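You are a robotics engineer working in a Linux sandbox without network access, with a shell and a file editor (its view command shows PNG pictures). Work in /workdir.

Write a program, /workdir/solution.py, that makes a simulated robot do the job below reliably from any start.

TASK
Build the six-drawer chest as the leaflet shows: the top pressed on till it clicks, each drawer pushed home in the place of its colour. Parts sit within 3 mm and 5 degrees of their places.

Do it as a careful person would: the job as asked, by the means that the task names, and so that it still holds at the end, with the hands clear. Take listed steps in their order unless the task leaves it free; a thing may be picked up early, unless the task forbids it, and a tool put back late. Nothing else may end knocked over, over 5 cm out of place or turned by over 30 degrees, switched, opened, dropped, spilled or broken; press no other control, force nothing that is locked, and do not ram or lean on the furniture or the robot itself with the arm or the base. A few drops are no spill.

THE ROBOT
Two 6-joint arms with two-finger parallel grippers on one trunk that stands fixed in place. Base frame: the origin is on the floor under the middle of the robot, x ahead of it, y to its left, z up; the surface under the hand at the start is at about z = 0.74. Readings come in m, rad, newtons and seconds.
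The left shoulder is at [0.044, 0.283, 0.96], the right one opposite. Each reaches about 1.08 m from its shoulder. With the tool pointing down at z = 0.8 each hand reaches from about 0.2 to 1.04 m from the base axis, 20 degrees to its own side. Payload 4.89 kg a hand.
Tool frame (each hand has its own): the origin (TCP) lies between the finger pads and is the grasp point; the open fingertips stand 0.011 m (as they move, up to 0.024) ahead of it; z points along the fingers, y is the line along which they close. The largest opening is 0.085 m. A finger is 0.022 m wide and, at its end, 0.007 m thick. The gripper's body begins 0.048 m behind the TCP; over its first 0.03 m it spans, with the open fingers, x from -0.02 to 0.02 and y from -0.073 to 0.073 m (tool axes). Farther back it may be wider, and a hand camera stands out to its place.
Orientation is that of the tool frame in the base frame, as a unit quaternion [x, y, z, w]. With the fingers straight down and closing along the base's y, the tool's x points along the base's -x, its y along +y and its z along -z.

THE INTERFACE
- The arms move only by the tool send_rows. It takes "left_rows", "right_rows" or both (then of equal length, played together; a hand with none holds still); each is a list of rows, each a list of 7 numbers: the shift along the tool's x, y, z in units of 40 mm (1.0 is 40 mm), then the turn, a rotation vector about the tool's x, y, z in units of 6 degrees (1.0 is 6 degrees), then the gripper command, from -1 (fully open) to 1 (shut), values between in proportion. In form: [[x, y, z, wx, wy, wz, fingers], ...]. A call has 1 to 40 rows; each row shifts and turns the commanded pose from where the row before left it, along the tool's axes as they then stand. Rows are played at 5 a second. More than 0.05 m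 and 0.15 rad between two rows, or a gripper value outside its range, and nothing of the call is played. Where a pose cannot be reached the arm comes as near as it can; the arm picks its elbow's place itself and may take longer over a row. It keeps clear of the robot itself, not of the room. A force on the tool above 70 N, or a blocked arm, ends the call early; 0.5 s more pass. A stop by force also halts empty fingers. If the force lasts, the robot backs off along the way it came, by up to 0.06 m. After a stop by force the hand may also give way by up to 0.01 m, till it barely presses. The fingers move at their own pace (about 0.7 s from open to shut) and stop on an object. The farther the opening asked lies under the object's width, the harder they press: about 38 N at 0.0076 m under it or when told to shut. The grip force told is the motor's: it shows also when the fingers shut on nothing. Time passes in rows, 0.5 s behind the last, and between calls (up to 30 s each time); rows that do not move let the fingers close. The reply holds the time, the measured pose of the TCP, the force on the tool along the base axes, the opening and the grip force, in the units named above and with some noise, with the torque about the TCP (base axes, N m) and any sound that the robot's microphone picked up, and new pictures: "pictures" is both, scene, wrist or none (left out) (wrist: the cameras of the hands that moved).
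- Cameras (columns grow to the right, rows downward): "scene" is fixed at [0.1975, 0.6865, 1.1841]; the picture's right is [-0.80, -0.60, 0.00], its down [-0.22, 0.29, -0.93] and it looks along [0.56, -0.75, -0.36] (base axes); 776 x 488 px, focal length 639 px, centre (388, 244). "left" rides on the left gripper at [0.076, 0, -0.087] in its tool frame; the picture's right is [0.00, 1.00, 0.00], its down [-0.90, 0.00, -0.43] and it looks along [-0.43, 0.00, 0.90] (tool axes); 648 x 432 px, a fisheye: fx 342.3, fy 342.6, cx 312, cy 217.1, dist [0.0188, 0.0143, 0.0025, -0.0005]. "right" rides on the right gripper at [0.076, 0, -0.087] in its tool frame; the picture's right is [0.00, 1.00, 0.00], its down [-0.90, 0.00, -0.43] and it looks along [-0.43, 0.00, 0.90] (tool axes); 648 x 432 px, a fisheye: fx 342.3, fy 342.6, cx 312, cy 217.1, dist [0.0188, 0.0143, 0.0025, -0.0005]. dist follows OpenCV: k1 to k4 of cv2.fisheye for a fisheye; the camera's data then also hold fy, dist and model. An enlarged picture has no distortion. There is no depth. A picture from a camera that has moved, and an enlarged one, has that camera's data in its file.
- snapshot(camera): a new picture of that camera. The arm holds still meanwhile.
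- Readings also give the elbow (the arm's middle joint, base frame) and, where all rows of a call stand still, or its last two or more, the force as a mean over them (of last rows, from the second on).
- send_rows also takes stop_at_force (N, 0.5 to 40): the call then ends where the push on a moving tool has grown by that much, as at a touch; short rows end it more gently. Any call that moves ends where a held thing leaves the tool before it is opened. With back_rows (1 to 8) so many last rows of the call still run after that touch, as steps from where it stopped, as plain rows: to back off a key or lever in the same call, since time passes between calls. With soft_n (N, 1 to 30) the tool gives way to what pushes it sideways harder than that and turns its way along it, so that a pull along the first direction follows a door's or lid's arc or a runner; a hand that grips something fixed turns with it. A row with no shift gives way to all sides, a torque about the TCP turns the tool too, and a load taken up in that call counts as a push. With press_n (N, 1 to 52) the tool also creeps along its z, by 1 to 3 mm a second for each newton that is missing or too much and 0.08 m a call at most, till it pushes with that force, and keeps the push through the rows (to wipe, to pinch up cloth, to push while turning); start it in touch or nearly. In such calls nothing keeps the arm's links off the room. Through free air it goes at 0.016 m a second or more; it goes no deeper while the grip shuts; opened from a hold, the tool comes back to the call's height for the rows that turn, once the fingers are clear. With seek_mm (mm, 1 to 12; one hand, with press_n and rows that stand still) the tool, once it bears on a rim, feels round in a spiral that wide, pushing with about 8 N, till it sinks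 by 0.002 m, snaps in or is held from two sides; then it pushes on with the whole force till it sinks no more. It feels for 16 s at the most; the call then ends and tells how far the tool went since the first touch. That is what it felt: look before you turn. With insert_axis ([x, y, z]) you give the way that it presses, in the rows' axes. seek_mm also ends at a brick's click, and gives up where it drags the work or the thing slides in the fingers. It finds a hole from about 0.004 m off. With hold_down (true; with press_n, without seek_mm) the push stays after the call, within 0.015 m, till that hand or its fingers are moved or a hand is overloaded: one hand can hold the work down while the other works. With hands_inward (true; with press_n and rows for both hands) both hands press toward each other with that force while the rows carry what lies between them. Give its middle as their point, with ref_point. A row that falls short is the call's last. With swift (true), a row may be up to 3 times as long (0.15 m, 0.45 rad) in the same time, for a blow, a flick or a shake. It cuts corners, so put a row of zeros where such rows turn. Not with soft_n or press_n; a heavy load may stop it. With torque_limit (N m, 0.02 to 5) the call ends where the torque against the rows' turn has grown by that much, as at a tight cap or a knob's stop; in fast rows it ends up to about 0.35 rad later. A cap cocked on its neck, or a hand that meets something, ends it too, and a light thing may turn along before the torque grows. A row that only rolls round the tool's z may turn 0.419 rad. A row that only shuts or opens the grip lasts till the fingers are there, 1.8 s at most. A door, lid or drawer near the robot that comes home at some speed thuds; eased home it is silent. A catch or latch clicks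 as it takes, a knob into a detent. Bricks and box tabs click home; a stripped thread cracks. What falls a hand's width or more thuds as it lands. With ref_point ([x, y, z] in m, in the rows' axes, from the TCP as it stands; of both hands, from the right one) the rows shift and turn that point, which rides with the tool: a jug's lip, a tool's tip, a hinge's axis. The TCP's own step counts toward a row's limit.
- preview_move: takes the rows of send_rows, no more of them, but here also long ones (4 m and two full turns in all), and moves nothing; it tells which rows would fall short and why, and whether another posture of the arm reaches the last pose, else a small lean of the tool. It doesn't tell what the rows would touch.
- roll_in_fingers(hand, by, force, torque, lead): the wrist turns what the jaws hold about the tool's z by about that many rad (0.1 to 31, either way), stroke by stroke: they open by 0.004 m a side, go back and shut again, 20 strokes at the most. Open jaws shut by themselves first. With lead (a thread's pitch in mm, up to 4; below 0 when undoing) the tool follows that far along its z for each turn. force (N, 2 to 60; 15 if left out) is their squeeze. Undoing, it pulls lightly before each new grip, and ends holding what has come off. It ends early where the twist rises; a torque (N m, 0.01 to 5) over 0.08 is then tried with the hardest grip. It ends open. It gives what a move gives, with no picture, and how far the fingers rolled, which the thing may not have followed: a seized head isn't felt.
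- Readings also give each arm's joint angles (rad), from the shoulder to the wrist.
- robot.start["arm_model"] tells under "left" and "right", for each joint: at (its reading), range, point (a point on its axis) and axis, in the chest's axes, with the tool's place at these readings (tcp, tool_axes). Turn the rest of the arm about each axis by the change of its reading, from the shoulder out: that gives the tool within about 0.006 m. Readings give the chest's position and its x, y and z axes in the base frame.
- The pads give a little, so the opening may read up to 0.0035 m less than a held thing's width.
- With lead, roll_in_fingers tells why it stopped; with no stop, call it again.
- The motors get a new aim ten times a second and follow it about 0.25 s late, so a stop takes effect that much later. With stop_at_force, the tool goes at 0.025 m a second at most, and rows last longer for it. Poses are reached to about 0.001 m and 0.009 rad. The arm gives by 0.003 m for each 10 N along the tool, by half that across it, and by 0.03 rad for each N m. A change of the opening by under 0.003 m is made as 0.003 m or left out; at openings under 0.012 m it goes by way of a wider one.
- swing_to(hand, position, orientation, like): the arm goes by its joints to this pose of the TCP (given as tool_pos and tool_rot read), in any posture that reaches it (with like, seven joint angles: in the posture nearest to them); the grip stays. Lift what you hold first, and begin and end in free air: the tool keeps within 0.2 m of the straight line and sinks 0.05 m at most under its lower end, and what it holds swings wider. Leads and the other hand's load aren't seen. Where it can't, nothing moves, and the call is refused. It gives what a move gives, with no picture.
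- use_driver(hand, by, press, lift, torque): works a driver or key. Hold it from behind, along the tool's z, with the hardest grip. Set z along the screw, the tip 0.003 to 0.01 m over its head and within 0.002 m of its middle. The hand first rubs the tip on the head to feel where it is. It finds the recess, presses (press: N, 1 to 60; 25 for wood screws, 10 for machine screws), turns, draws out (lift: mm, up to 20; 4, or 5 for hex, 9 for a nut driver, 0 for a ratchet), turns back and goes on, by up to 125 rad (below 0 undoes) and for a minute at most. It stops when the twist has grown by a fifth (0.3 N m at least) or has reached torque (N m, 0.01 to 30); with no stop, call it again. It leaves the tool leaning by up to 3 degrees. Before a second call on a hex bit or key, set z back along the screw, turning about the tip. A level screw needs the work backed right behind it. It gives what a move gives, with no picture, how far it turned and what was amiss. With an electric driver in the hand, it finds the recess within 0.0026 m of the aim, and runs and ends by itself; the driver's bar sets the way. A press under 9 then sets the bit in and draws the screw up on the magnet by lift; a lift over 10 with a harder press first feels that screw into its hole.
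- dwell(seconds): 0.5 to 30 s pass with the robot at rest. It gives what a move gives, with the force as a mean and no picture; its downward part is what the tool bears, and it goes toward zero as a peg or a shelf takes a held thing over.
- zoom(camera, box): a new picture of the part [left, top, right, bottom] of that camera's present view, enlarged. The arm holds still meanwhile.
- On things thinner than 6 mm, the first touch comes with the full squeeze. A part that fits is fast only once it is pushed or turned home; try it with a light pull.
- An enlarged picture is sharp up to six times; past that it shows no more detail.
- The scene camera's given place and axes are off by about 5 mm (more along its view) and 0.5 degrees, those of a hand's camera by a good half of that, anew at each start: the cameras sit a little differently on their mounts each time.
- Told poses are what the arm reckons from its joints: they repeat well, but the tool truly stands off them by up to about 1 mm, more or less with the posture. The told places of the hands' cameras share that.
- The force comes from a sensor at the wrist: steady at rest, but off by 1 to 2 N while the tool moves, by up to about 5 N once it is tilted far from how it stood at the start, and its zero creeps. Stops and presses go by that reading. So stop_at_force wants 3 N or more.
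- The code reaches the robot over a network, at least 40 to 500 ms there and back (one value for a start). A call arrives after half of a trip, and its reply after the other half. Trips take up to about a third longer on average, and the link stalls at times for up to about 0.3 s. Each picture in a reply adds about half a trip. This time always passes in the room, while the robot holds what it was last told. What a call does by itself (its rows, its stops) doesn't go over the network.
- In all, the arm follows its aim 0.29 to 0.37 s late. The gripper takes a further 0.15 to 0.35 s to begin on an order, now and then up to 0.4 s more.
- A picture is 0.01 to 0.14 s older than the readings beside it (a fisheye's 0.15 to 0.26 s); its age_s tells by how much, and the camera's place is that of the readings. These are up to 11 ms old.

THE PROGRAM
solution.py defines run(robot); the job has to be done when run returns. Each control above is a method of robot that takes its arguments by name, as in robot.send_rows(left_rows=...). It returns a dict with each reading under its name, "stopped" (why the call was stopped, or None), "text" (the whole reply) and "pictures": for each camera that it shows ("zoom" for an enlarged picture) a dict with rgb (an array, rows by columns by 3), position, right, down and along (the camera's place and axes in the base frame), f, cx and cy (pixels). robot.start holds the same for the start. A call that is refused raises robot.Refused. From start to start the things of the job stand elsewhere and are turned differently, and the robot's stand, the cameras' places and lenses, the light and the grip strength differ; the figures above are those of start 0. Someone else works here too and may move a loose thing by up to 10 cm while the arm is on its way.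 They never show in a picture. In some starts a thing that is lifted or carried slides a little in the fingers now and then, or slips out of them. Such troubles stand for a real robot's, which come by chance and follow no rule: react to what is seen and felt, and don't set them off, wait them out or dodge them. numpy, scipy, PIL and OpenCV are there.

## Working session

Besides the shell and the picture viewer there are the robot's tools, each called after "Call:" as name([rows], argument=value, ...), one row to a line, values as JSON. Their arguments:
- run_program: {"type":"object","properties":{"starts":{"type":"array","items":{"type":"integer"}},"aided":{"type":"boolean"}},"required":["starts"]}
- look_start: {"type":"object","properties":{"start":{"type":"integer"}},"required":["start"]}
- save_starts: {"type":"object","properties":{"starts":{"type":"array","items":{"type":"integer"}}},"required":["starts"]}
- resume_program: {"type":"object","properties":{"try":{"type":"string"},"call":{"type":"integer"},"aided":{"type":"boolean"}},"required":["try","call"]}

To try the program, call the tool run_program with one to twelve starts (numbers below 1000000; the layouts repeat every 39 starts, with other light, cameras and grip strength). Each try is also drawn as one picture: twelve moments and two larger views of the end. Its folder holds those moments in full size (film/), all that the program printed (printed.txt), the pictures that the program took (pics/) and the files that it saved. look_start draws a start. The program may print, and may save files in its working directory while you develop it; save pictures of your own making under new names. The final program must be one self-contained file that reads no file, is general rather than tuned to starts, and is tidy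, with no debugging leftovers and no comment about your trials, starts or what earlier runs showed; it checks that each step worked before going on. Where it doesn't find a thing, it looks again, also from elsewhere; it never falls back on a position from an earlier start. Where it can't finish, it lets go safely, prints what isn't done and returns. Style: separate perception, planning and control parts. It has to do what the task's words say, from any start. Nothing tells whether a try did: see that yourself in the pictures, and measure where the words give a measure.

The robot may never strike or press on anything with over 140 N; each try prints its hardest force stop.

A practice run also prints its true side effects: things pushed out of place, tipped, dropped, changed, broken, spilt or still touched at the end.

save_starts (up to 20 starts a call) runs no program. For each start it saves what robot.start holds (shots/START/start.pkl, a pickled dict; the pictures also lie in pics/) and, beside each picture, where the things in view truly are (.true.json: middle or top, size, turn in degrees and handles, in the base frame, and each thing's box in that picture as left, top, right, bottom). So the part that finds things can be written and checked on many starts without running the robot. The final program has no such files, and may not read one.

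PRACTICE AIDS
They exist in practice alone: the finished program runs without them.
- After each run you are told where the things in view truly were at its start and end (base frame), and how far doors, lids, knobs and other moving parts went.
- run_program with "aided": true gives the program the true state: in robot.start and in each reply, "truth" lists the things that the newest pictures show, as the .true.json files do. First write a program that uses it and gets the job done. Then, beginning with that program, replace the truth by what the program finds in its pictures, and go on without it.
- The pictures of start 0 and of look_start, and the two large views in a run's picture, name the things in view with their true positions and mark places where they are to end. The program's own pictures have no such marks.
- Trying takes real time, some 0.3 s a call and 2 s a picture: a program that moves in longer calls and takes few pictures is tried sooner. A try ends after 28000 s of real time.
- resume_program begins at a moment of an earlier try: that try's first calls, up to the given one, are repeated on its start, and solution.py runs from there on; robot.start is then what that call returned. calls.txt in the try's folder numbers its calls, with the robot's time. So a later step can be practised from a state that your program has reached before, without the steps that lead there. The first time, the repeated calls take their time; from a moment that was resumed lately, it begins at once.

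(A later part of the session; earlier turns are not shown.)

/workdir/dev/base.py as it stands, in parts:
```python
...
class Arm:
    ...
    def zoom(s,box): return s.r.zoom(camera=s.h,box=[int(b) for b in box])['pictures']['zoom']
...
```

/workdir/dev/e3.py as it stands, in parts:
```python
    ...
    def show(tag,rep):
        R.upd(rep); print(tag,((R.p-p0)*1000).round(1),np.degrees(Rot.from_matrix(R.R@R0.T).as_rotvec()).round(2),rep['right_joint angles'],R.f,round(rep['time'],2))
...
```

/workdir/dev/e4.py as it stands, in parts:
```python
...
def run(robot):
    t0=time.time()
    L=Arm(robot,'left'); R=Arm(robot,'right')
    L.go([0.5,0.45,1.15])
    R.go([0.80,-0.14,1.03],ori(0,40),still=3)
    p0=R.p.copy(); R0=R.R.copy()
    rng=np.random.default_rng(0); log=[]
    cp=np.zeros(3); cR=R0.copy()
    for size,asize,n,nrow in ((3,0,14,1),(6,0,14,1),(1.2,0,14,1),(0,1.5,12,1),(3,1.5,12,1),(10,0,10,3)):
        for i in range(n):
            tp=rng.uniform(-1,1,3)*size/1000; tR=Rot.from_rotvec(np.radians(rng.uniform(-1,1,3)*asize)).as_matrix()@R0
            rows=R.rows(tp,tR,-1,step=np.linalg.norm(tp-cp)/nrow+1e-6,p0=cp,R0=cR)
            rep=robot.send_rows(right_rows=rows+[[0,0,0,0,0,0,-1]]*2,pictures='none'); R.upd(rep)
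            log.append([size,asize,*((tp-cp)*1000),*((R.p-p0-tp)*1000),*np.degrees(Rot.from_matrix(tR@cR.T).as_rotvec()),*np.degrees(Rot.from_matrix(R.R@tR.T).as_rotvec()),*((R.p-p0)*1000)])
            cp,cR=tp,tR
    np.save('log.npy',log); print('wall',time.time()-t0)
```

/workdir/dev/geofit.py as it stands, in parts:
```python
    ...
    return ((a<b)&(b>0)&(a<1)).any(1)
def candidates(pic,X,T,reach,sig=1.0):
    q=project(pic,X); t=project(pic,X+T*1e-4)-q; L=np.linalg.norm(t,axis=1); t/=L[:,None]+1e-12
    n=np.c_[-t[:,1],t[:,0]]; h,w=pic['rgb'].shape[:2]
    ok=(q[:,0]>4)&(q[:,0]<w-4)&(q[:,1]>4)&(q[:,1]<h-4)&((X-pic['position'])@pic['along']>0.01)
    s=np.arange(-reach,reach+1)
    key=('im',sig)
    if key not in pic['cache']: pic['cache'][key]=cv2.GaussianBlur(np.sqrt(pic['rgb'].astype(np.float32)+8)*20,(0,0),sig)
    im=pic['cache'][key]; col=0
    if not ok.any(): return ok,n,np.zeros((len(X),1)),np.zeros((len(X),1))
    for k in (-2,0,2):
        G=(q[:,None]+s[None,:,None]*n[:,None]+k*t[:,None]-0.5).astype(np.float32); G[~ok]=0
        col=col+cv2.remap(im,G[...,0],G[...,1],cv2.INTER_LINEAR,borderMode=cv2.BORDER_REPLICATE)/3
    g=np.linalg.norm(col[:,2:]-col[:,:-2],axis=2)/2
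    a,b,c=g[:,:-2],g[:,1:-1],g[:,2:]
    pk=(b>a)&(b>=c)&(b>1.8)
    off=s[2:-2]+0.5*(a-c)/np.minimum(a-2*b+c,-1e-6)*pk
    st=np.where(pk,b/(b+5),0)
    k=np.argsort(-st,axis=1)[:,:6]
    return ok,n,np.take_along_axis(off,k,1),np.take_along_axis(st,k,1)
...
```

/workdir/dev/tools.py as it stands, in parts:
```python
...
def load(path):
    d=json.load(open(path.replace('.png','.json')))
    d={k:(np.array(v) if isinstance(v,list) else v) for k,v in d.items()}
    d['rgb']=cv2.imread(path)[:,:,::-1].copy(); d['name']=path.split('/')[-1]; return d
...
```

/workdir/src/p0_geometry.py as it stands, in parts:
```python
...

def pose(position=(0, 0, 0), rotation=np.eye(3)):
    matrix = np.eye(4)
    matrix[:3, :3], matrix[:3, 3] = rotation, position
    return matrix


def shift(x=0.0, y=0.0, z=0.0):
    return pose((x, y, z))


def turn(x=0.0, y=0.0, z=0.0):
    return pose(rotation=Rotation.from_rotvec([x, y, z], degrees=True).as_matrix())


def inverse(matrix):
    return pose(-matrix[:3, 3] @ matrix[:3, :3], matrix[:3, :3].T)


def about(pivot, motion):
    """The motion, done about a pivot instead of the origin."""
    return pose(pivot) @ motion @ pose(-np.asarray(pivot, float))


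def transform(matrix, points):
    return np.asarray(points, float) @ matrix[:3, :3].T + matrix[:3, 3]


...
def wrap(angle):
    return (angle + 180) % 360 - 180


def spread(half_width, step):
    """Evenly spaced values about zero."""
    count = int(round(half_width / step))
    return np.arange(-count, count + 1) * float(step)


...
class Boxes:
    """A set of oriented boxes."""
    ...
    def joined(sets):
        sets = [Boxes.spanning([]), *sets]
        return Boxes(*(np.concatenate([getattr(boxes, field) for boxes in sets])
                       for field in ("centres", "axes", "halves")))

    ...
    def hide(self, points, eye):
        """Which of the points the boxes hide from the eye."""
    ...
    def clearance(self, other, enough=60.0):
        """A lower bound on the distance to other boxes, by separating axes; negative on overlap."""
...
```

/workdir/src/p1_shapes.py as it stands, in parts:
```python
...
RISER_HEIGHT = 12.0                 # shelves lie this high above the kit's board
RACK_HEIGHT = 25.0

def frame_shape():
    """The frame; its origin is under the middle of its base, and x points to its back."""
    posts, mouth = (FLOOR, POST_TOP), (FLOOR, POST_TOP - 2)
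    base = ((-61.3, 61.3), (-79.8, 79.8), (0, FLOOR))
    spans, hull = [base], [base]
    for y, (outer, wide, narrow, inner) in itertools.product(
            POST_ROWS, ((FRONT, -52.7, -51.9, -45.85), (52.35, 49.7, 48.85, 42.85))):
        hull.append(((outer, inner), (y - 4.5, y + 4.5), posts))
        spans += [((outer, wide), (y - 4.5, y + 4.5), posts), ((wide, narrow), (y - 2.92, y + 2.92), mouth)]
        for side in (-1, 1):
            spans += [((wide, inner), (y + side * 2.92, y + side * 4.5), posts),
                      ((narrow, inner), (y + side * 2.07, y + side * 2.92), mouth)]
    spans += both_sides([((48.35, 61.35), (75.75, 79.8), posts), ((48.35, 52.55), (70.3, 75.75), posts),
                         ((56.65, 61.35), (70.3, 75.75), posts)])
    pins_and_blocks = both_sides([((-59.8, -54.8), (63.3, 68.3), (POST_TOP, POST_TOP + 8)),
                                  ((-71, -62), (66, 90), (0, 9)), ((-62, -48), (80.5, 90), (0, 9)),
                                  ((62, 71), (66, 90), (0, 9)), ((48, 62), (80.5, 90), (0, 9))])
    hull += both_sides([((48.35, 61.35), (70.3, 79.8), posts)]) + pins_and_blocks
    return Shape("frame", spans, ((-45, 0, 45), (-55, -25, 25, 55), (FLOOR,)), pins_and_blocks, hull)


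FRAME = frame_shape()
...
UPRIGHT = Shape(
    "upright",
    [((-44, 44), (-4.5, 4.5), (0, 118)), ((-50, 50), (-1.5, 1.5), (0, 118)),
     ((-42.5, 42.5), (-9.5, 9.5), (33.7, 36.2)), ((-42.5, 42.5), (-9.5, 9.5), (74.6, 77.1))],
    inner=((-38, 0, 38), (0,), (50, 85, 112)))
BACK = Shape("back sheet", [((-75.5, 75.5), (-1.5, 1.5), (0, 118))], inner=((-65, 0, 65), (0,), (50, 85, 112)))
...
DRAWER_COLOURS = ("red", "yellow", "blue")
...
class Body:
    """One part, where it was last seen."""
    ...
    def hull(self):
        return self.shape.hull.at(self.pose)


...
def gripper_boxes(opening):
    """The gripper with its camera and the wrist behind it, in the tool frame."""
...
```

View /tmp/m.png

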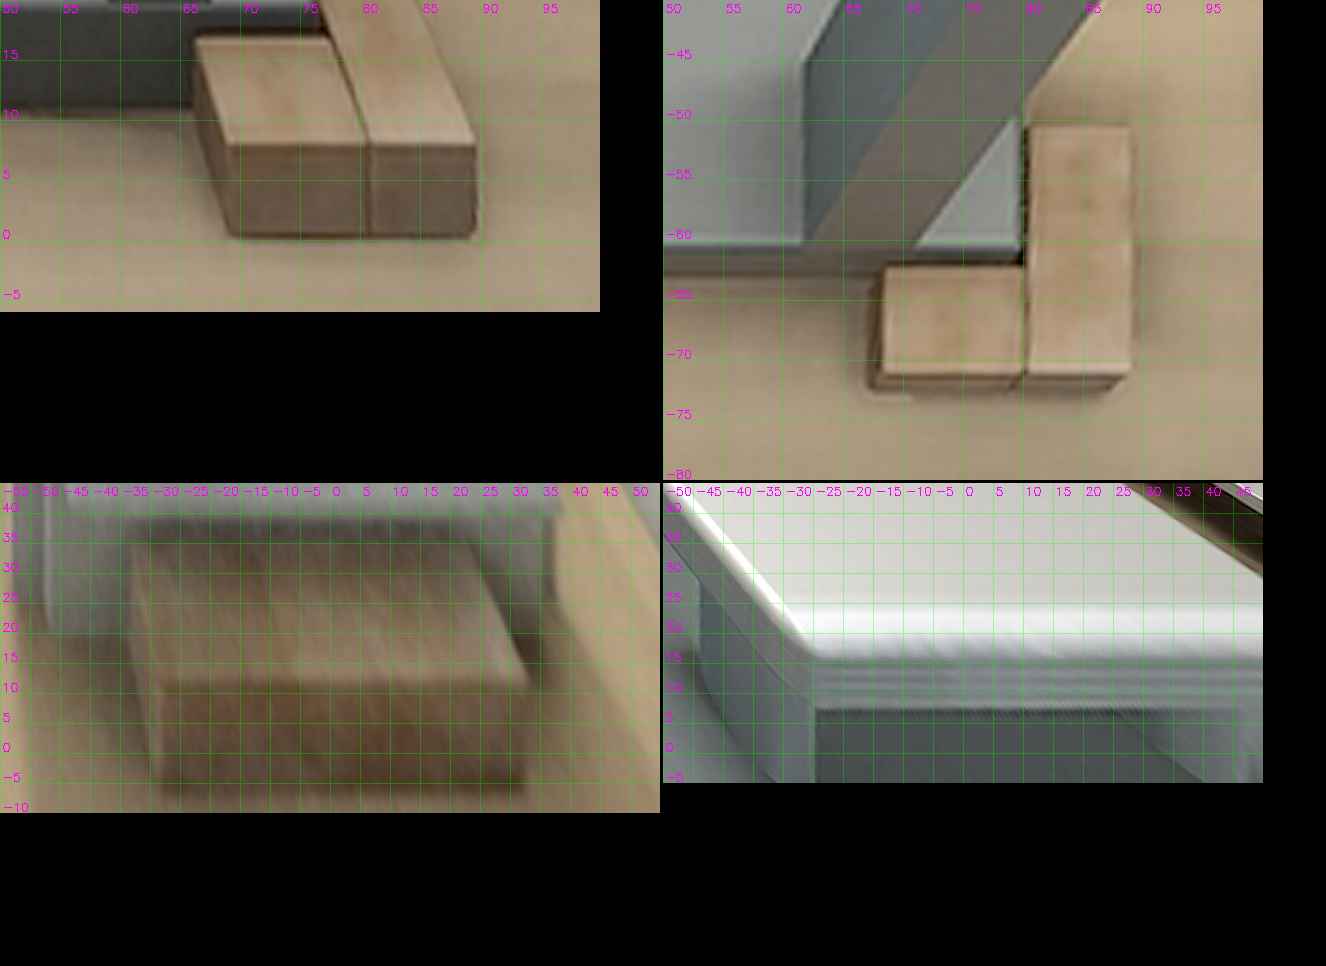

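```bash
cd /workdir/src && python3 - <<'EOF'
s=open('p1_shapes.py').read()
s=s.replace("""((-71, -62), (66, 90), (0, 9)), ((-62, -48), (80.5, 90), (0, 9)),
                                  ((62, 71), (66, 90), (0, 9)), ((48, 62), (80.5, 90), (0, 9))])""","""((-71, -62), (68, 89), (0, 8)), ((-62, -50), (80.3, 89), (0, 8)),
                                  ((62, 71), (68, 89), (0, 8)), ((50, 62), (80.3, 89), (0, 8))])""").replace("RACK_HEIGHT = 25.0","RACK_HEIGHT = 20.0")
open('p1_shapes.py','w').write(s)
EOF
cat > p2_perception.py <<'EOF'
# ======================================================================================
# Perception
# ======================================================================================

def told_pose(picture):
    axes = np.array([picture["right"], picture["down"], picture["along"]]).T
    return pose(1000 * np.asarray(picture["position"]), Rotation.from_matrix(axes).as_matrix())


def colour_masks(rgb):
    """Where a picture is red, yellow, blue, or without much colour."""
    red, green, blue = cv2.GaussianBlur(rgb, (0, 0), 0.8).astype(np.float32).transpose(2, 0, 1) + 4
    return {"red": (green < 0.55 * red) & (blue < 0.62 * red) & (blue > 0.6 * green),
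            "yellow": (green > 0.6 * red) & (blue < 0.5 * green),
            "blue": (blue > 1.4 * red) & (blue > 1.15 * green),
            "grey": (red < 1.28 * blue) & (blue < 1.4 * red)}


class Camera:
    """The camera on one hand, and how it truly sits on its mount."""

    def __init__(self, robot, hand, tool):
        self.robot, self.hand = robot, hand
        self.lens = robot.snapshot(camera=hand)["pictures"][hand]
        self.on_tool = inverse(tool) @ told_pose(self.lens)
        self.mount_error = np.eye(4)

    def fisheye_pixels(self, tool, points):
        local = transform(inverse(tool @ self.on_tool @ self.mount_error), points)
        radius = np.hypot(local[:, 0], local[:, 1]) + 1e-9
        angle = np.arctan2(radius, local[:, 2])
        bent = angle * np.polyval([*self.lens["dist"][::-1], 1], angle ** 2)
        focal, centre = (self.lens["f"], self.lens["fy"]), (self.lens["cx"], self.lens["cy"])
        return local[:, :2] * (bent / radius)[:, None] * focal + centre

    def look(self, tool, points, blockers):
        """An enlarged picture of the points, as far as they are in view."""
        height, width = self.lens["rgb"].shape[:2]
        pixels = np.clip(self.fisheye_pixels(tool, points), 0, (width, height))
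        low, high = pixels.min(0), pixels.max(0)
        size = np.minimum(np.maximum(high - low + 12, 64), (width, height))
        corner = np.clip((low + high - size) / 2, 0, (width, height) - size)
        box = [int(value) for value in (*corner, *(corner + size))]
        return View(self.robot.zoom(camera=self.hand, box=box)["pictures"]["zoom"], self, blockers)


class View:
    """An undistorted picture with its camera's pose, and the grippers that may stand in it."""

    DIRECTIONS = 8

    def __init__(self, picture, camera, blockers):
        self.rgb, self.camera, self.blockers = np.ascontiguousarray(picture["rgb"]), camera, blockers
        self.focal, self.centre = picture["f"], np.array([picture["cx"], picture["cy"]])
        self.told = told_pose(picture)
        self.arm_error = np.eye(4)
        self.colours = colour_masks(self.rgb)
        self._tones, self._distances = {}, None

    @property
    def pose(self):
        return self.told @ self.camera.mount_error @ self.arm_error

    def project(self, points):
        """The points' pixels, and whether they lie within the picture."""
        local = transform(inverse(self.pose), points)
        pixels = self.focal * local[..., :2] / np.maximum(local[..., 2:], 1) + self.centre
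        inside = (local[..., 2] > 20) & (pixels > 4).all(-1) & (pixels < np.array(self.rgb.shape[1::-1]) - 4).all(-1)
        return pixels, inside

    def ray(self, pixel):
        direction = self.pose[:3, :3] @ [*((pixel - self.centre) / self.focal), 1]
        return direction / np.linalg.norm(direction)

    def tones(self, blur):
        """The picture, smoothed, on a scale where dark and light edges count alike."""
        if blur not in self._tones:
            self._tones[blur] = cv2.GaussianBlur(20 * np.sqrt(self.rgb.astype(np.float32) + 8), (0, 0), blur)
        return self._tones[blur]

    def edge_distances(self):
        """For each direction of edge, how far each pixel lies from such an edge."""
        if self._distances is None:
            slopes = np.array([cv2.Sobel(self.tones(1.0), cv2.CV_32F, *order) for order in ((1, 0), (0, 1))])
            strongest = (slopes ** 2).sum(0).argmax(2)[None, ..., None]
            across, down = np.take_along_axis(slopes, strongest, 3)[..., 0]
            edges = cv2.Canny(across.astype(np.int16), down.astype(np.int16), 16, 28, L2gradient=True) > 0
            direction = np.degrees(np.arctan2(down, across)) + 90
            self._distances = np.array([
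                cv2.distanceTransform(np.uint8(~(edges & (np.abs(wrap(2 * (direction - angle))) < 44))), cv2.DIST_L2, 3)
                for angle in np.arange(self.DIRECTIONS) * 180 / self.DIRECTIONS])
        return self._distances

    def edges_across(self, pixels, normals, reach, blur):
        """The strongest edges along each normal: their offsets in pixels, and their strengths up to 1."""
        steps = np.arange(-reach, reach + 1)
        profile = 0
        for aside in (-2, 0, 2):
            spots = pixels + aside * normals[:, ::-1] * (1, -1) - 0.5
            spots = np.float32(spots[:, None] + steps[:, None] * normals[:, None])
            profile = profile + cv2.remap(self.tones(blur), spots[..., 0], spots[..., 1], cv2.INTER_LINEAR,
                                          borderMode=cv2.BORDER_REPLICATE) / 3
        slope = np.linalg.norm(profile[:, 2:] - profile[:, :-2], axis=2) / 2
        before, here, after = slope[:, :-2], slope[:, 1:-1], slope[:, 2:]
        peak = (here > before) & (here >= after) & (here > 1.8 / np.sqrt(blur))
        offsets = steps[2:-2] + peak * 0.5 * (before - after) / np.minimum(before - 2 * here + after, -1e-6)
        strengths = peak * here / (here + 5)
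        best = np.argsort(-strengths, axis=1)[:, :6]
        return np.take_along_axis(offsets, best, 1), np.take_along_axis(strengths, best, 1)


class Sighting:
    """The edges of one body that one view should show."""

    def __init__(self, view, body, others, edges=None):
        self.view, self.body = view, body
        edges = body.shape.edges if edges is None else edges
        edges = edges[view.project(transform(body.pose, edges[:, :3]))[1]]
        solids = Boxes.joined([view.blockers, *(each.shape.solid.at(each.pose) for each in {body, *others})])
        self.edges = edges[~solids.hide(transform(body.pose, edges[:, :3]), view.pose[:3, 3])]

    def measure(self, scale):
        """Looks for edges within a few times scale of where the body's pose puts them.

        Gives for each edge point its place, the direction in space across the edge, the offsets
        of the edges found along it, their strengths and how exactly they can be told.
        """
        view = self.view
        points = transform(self.body.pose, self.edges[:, :3])
        rays = points - view.pose[:3, 3]
        across = np.cross(rays, self.edges[:, 3:] @ self.body.pose[:3, :3].T)
        across /= np.linalg.norm(across, axis=1, keepdims=True) + 1e-9
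        normals = across @ view.pose[:3, :2]
        normals /= np.linalg.norm(normals, axis=1, keepdims=True) + 1e-9
        pixels, inside = view.project(points)
        density = np.maximum(((view.project(points + 0.01 * across)[0] - pixels) * normals).sum(1) / 0.01, 0.05)
        typical = scale * np.median(density)
        offsets, strengths = view.edges_across(pixels, normals, int(max(6, 3 * typical + 3)), max(1, round(typical / 4)))
        return points, across, offsets / density[:, None], strengths * inside[:, None], np.maximum(scale, 0.6 / density)


def support(body, views, others=(), edges=None, least=40):
    """The share of the body's visible edges that the views show where its pose puts them."""
    found = total = 0
    for view in views:
        sighting = Sighting(view, body, others, edges)
        if len(sighting.edges):
            _, _, offsets, strengths, widths = sighting.measure(0.2)
            found += ((np.abs(offsets) < 1.6 * widths[:, None]) & (strengths > 0)).any(1).sum()
            total += len(offsets)
    return found / max(total, least)


def refine(views, bodies, freedom, scales, others=(), arm_error=(0.5, 0.05), mount_error=None):
    """Moves bodies so that their edges fall on those in the views.

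    freedom maps each body that may move to the spreads of its shift and turn (own axes) and the
    point that it turns about; the other bodies only help to place the views. Each view may be
    off by arm_error, and with mount_error the cameras' mounts are calibrated as well.
    """
    priors = {body: spreads for body, (spreads, _) in freedom.items()}
    priors.update({view: np.repeat(arm_error, 3) for view in views})
    if mount_error:
        priors.update({view.camera: np.repeat(mount_error, 3) for view in views})
    slots = {key: slice(6 * index, 6 * index + 6) for index, key in enumerate(priors)}
    stiffness = np.concatenate(list(priors.values())) ** -2.0
    total = np.zeros(len(stiffness))
    for view in views:
        view.arm_error = np.eye(4)

    def leverage(matrix, points, across):
        return np.hstack([across @ matrix[:3, :3],
                          np.radians(np.cross(points - matrix[:3, 3], across) @ matrix[:3, :3])])

    for stage, scale in enumerate(scales):
        if stage % 3 == 0:
            sightings = [Sighting(view, body, [*bodies, *others]) for view in views for body in bodies]
            sightings = [sighting for sighting in sightings if len(sighting.edges)]
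        if not sightings:
            return
        blocks = []
        for sighting in sightings:
            view, body = sighting.view, sighting.body
            points, across, *found = sighting.measure(scale)
            slopes = np.zeros((len(points), len(total)))
            if body in freedom:
                slopes[:, slots[body]] = leverage(body.pose @ pose(freedom[body][1]), points, across)
            for key in {view, view.camera} & set(slots):
                slopes[:, slots[key]] = -leverage(view.pose, points, across)
            blocks.append((slopes, *found))
        step = robust_step(*map(np.concatenate, zip(*blocks)), stiffness, total)
        total += step
        for key, slot in slots.items():
            motion = pose(step[slot][:3]) @ turn(*step[slot][3:])
            if key in freedom:
                key.pose = key.pose @ about(freedom[key][1], motion)
            elif key in views:
                key.arm_error = key.arm_error @ motion
            else:
                key.mount_error = key.mount_error @ motion


def robust_step(slopes, offsets, strengths, widths, stiffness, total):
    """Least squares in which each edge point leans on the found edges that suit it best."""
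    step = np.zeros(len(total))
    for _ in range(8):
        shares = strengths * np.exp(-0.5 * ((offsets - (slopes @ step)[:, None]) / widths[:, None]) ** 2)
        shares /= shares.sum(1, keepdims=True) + 0.05
        weights = 0.1 / widths ** 2      # neighbouring points on an edge are far from independent
        normal = slopes.T @ (slopes * (weights * shares.sum(1))[:, None]) + np.diag(stiffness)
        step = np.linalg.solve(normal, slopes.T @ (weights * (shares * offsets).sum(1)) - stiffness * total)
    return step


def colour_scores(shape, colour, poses, views):
    """For each pose, the share of the shape's inner points that have the colour, in the best view."""
    points = shape.inner @ poses[:, :3, :3].swapaxes(1, 2) + poses[:, None, :3, 3]
    best = np.zeros(len(poses))
    for view in views:
        pixels, inside = view.project(points)
        pixels = np.where(inside[..., None], pixels, 0).astype(int)
        best = np.maximum(best, (view.colours[colour][pixels[..., 1], pixels[..., 0]] & inside).mean(1))
    return best


def outline_scores(outline, poses, views, tolerance):
    """For each pose, how much of the outline lies within tolerance of a like edge, in the two best views."""
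    rotations = poses[:, :3, :3].swapaxes(1, 2)
    points = outline[:, :3] @ rotations + poses[:, None, :3, 3]
    scores = [np.zeros(len(poses))]
    for view in views:
        pixels, inside = view.project(points)
        along = view.project(points + outline[:, 3:6] @ rotations)[0] - pixels
        rays = (view.pose[:3, 3] - poses[:, None, :3, 3]) @ poses[:, :3, :3] - outline[:, :3]
        facing = ((rays * outline[:, 6:9]).sum(2) > 0) | ((rays * outline[:, 9:12]).sum(2) > 0)
        direction = np.rint(np.arctan2(along[..., 1], along[..., 0]) / np.pi * View.DIRECTIONS).astype(int)
        pixels = np.where(inside[..., None], pixels, 0).astype(int)
        apart = view.edge_distances()[direction % View.DIRECTIONS, pixels[..., 1], pixels[..., 0]]
        apart = apart * np.linalg.norm(rays, axis=2) / view.focal
        scores.append((np.exp(-0.5 * (apart / tolerance) ** 2) * (inside & facing)).sum(1) / (facing.sum(1) + 1))
    return np.sort(scores, axis=0)[-2:].sum(0)


def best_poses(shape, colour, poses, views, count, tolerance=2.5):
    """The few clearly different poses among many that suit the views best."""
    def in_batches(score, candidates):
        return np.concatenate([score(batch) for batch in np.array_split(candidates, len(candidates) // 4000 + 1)])

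    poses = poses[in_batches(lambda batch: colour_scores(shape, colour, batch, views), poses) >= 0.6]
    for points, keep in ((40, 4000), (240, 1500)):
        scores = in_batches(lambda batch: outline_scores(shape.outline[:points], batch, views, tolerance), poses)
        poses = poses[np.argsort(-scores)[:keep]]
    chosen = []
    ends = shape.inner[[0, -1]] @ poses[:, :3, :3].swapaxes(1, 2) + poses[:, None, :3, 3]
    while len(poses) and len(chosen) < count:
        chosen.append(poses[0])
        distinct = np.linalg.norm(ends - ends[0], axis=2).max(1) > 4 * tolerance
        poses, ends = poses[distinct], ends[distinct]
    return chosen


def level_poses(shape, colour, views, middle, half_size, yaws):
    """Level poses at the height of middle, all over a region, wherever the views show the colour."""
    spots = np.array(list(itertools.product(spread(half_size[0], 4), spread(half_size[1], 4), (0,)))) + middle
    coloured = np.zeros(len(spots), bool)
    for view in views:
        pixels, inside = view.project(spots + (0, 0, shape.centre[2]))
        pixels = np.where(inside[:, None], pixels, 0).astype(int)
        coloured |= cv2.dilate(np.uint8(view.colours[colour]), np.ones((9, 9)))[pixels[:, 1], pixels[:, 0]] & inside > 0
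    turned = np.array([turn(z=yaw) @ shift(*-shape.centre[:2]) for yaw in yaws])
    poses = np.repeat(turned[None], coloured.sum(), 0)
    poses[..., :3, 3] += spots[coloured, None]
    return poses.reshape(-1, 4, 4)


COARSE_TO_FINE = (3, 2, 1.3, 0.8, 0.5, 0.3, 0.2)
FIXED = 1e-3
LYING = (6, 6, 1.0, FIXED, FIXED, 6)
STANDING = (6, 6, 1.0, 1.5, 0.3, 6)
FOUND = 0.42                        # the least support of a part that counts as seen


def resting_freedom(body):
    return {body: (STANDING if body.shape in (UPRIGHT, BACK) else LYING, body.shape.centre * (1, 1, 0))}


def find(shape, colour, views, middle, half_size, yaws, count, others=(), arm_error=(0.5, 0.05)):
    """Up to count parts of one kind that stand in a region, the best supported first."""
    poses = level_poses(shape, colour, views, middle, half_size, yaws)
    rated = []
    for guess in best_poses(shape, colour, poses, views, 3 * count + 3):
        body = Body(shape, guess, colour)
        showing = [view for view in views if view.project(transform(guess, shape.inner))[1].mean() > 0.6]
        refine(showing, [body], resting_freedom(body), COARSE_TO_FINE, others, arm_error)
        rated.append((support(body, showing, others), body))
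        debug_print("  candidate", body.name, describe(body.pose), round(rated[-1][0], 2))  # DBG
    found = []
    for rating, body in sorted(rated, key=lambda pair: -pair[0]):
        taken = Boxes.joined(other.hull for other in [*others, *found])
        if rating >= FOUND and body.hull.clearance(taken) > -2.5:
            found.append(body)
    return found[:count]


def right_way_round(body, views, others):
    """Turns a top or a shelf end for end if its marks show at the other end; tells if they showed."""
    reversed_pose = body.pose @ about(body.shape.centre, turn(z=180))
    ratings = [support(Body(body.shape, each), views, others, body.shape.marks, len(body.shape.marks))
               for each in (body.pose, reversed_pose)]
    debug_print("  marks", body.name, np.round(ratings, 2))  # DBG
    if ratings[1] > ratings[0] + 0.25:
        body.pose = reversed_pose
    return abs(ratings[1] - ratings[0]) > 0.25


def read_leaflet(view):
    """Finds the drawing of the finished chest: six fronts in two columns, two of each colour.

    Gives the colours by row from the bottom and by column from the left, and the drawing's
    pixel; or None.
    """
    masks = np.array([view.colours[colour] for colour in DRAWER_COLOURS])
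    coloured = cv2.morphologyEx(np.uint8(masks.any(0)), cv2.MORPH_OPEN, np.ones((2, 2)))
    count, labels = cv2.connectedComponents(cv2.dilate(coloured, np.ones((7, 7))))
    up = view.pose[2, :2] / np.linalg.norm(view.pose[2, :2])
    right = np.array([-up[1], up[0]])
    best_fill, best = 0.35, None
    for label in range(1, count):
        pixels = np.argwhere((labels == label) & (coloured > 0))[:, ::-1]
        if len(pixels) < 250 or not masks[:, pixels[:, 1], pixels[:, 0]].any(1).all():
            continue
        corners = [pixels[np.argmax(pixels @ (across * right + height * up))]
                   for across, height in ((-1, -1), (1, -1), (1, 1), (-1, 1))]
        warp = cv2.getPerspectiveTransform(np.float32(corners), np.float32([(0, 0), (60, 0), (60, 60), (0, 60)]))
        fills = np.array([cv2.warpPerspective(np.float32(mask), warp, (60, 60)).reshape(3, 20, 2, 30).mean((1, 3))
                          for mask in masks])
        winners = fills.argmax(0)
        fill = (2 * fills.max(0) - fills.sum(0)).min()
        debug_print("  leaflet cluster", pixels.mean(0).round(), len(pixels), winners.tolist(), round(fill, 2))  # DBG
        if fill > best_fill and (np.bincount(winners.ravel(), minlength=3) == 2).all():
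            best_fill, best = fill, ([[DRAWER_COLOURS[index] for index in row] for row in winners], np.mean(corners, 0))
    return best


def triangulate(sightlines):
    """The point nearest to some lines, each given by a point and a direction."""
    across = [np.eye(3) - np.outer(direction, direction) for _, direction in sightlines]
    return np.linalg.solve(sum(across), sum(matrix @ point for matrix, (point, _) in zip(across, sightlines)))
EOF
cat > dbg.py <<'EOF'
import time as _time
_T0 = _time.time()
def debug_print(*a):
    print(f"[{_time.time()-_T0:5.0f}]", *a, flush=True)
def describe(m):
    return "(%.2f %.2f %.2f | %.2f %.2f %.2f)" % (*m[:3, 3], *Rotation.from_matrix(m[:3, :3]).as_euler("xyz", degrees=True))
_N = [0]
def overlay(view, bodies, others=()):
    im = ((view.rgb[:, :, ::-1] / 255.) ** 0.8 * 255).astype(np.uint8).copy()
    for b in bodies:
        s = Sighting(view, b, [*bodies, *others])
        if not len(s.edges): continue
        pts, across, off, st, w = s.measure(0.2)
        ok = ((np.abs(off) < 1.6 * w[:, None]) & (st > 0)).any(1)
        for q, k in zip(view.project(pts)[0], ok):
            cv2.circle(im, tuple(((q - 0.5) * 16).astype(int)), 8, (0, 255, 0) if k else (255, 0, 255), -1, cv2.LINE_AA, 4)
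    return im
def debug_draw(tag, views, bodies, others=()):
    _N[0] += 1
    cv2.imwrite(f"d{_N[0]:03d}_{tag.replace(' ', '_')}.jpg", np.hstack([overlay(v, bodies, others) for v in views]), [cv2.IMWRITE_JPEG_QUALITY, 92])
EOF
cat > /workdir/dev/lib.py <<'EOF'
"""offline access to the program's parts"""
import glob, json, sys, pickle, time
for _f in sorted(glob.glob('/workdir/src/p[0-9]_*.py'))+['/workdir/src/dbg.py']:
    exec(compile(open(_f).read(), _f, 'exec'))
np.set_printoptions(precision=2, suppress=True, linewidth=160)
class FakeCam:
    def __init__(s, c=None):
        s.mount_error = np.eye(4) if c is None else pose(np.array(c[:3])*1000) @ turn(*np.degrees(c[3:]))
ON_TOOL = pose((76,0,-87), Rotation.from_matrix(np.array([[0,1,0],[-.9026,0,-.4305],[-.4305,0,.9026]]).T).as_matrix())
def loadv(path, cam, gap=85):
    d = json.load(open(path.replace('.png', '.json'))); d['rgb'] = cv2.imread(path)[:, :, ::-1].copy()
    v = View(d, cam, None); v.tool = v.told @ inverse(ON_TOOL); v.blockers = gripper_boxes(gap).at(v.tool); return v
def tile(ims, cols, out='/tmp/m.png', size=None):
    if size: ims=[cv2.resize(i,(size,size*i.shape[0]//i.shape[1]),interpolation=cv2.INTER_AREA) for i in ims]
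    h=max(i.shape[0] for i in ims); w=max(i.shape[1] for i in ims)
    ims=[cv2.copyMakeBorder(i,0,h-i.shape[0]+3,0,w-i.shape[1]+3,cv2.BORDER_CONSTANT) for i in ims]
    while len(ims)%cols: ims.append(ims[0]*0)
    cv2.imwrite(out,np.vstack([np.hstack(ims[i:i+cols]) for i in range(0,len(ims),cols)]))
EOF
cd /workdir && cat > /tmp/t.py <<'EOF'
exec(open('/workdir/dev/lib.py').read())
P='/workdir/runs/004_start0/pics/'
cam=FakeCam()
vs=[loadv(P+f'{n:03d}_zoom.png',cam) for n in (4,13,21,30)]
print([ (v.focal) for v in vs], len(FRAME.edges))
t=time.time()
f=find(FRAME,'grey',vs[:1],(800,0,752),(250,400),spread(20,5),1,arm_error=(2,0.3))
print(time.time()-t, f and describe(f[0].pose))
fr=f[0]
refine(vs,[fr],{fr:((5,5,5,FIXED,FIXED,2),(0,0,0))},(3,3,2,1.3,0.8,0.5,0.3,0.2,0.12),arm_error=(0.3,0.03),mount_error=(3,0.3))
print(time.time()-t, describe(fr.pose), describe(cam.mount_error), [describe(v.arm_error) for v in vs],[support(fr,[v]) for v in vs])
for n in (4,8):
    v=loadv(f'/workdir/runs/003_start0/pics/{n:03d}_zoom.png',cam); print(read_leaflet(v))
tile([overlay(v,[fr]) for v in vs],2)
EOF
python3 /tmp/t.py
```

```text
[768.2, 766.6, 766.6, 761.7] 4848
[    1]   candidate frame (819.25 -70.84 751.65 | 0.00 -0.00 -0.11) 0.95
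[    1]   candidate frame (819.65 -71.30 751.65 | 0.00 -0.00 -0.12) 0.95
[    1]   candidate frame (818.44 -71.22 751.65 | 0.00 -0.00 -0.12) 0.95
[    1]   candidate frame (818.03 -70.84 751.65 | 0.00 -0.00 -0.11) 0.95
[    2]   candidate frame (812.43 -67.30 752.68 | 0.00 -0.00 -4.78) 0.44
[    2]   candidate frame (820.05 -70.82 751.65 | 0.00 -0.00 -0.12) 0.95
1.528395175933838 (819.25 -70.84 751.65 | 0.00 -0.00 -0.11)
2.110373020172119 (816.26 -70.66 752.80 | 0.00 -0.00 -0.08) (0.39 -1.45 -3.50 | 0.04 -0.25 -0.17) ['(0.04 0.05 -0.13 | 0.01 0.01 -0.01)', '(-0.12 -0.07 0.04 | 0.00 -0.00 0.01)', '(-0.09 0.03 0.09 | 0.00 -0.01 -0.01)', '(0.17 -0.03 -0.04 | -0.01 0.01 0.00)'] [np.float64(0.9519272412299696), np.float64(0.9106992417860151), np.float64(0.8803489821354383), np.float64(0.8748728382502543)]
[    2]   leaflet cluster [313. 398.] 728 [[1, 2], [2, 0], [0, 1]] 0.34
[    2]   leaflet cluster [229. 488.] 344 [[1, 2], [1, 1], [1, 1]] 0.03
None
[    2]   leaflet cluster [307. 352.] 1563 [[1, 2], [2, 0], [0, 1]] 0.42
[    2]   leaflet cluster [199. 472.] 637 [[1, 2], [1, 2], [1, 1]] 0.1
([['yellow', 'blue'], ['blue', 'red'], ['red', 'yellow']], array([308.  , 351.75]))
```

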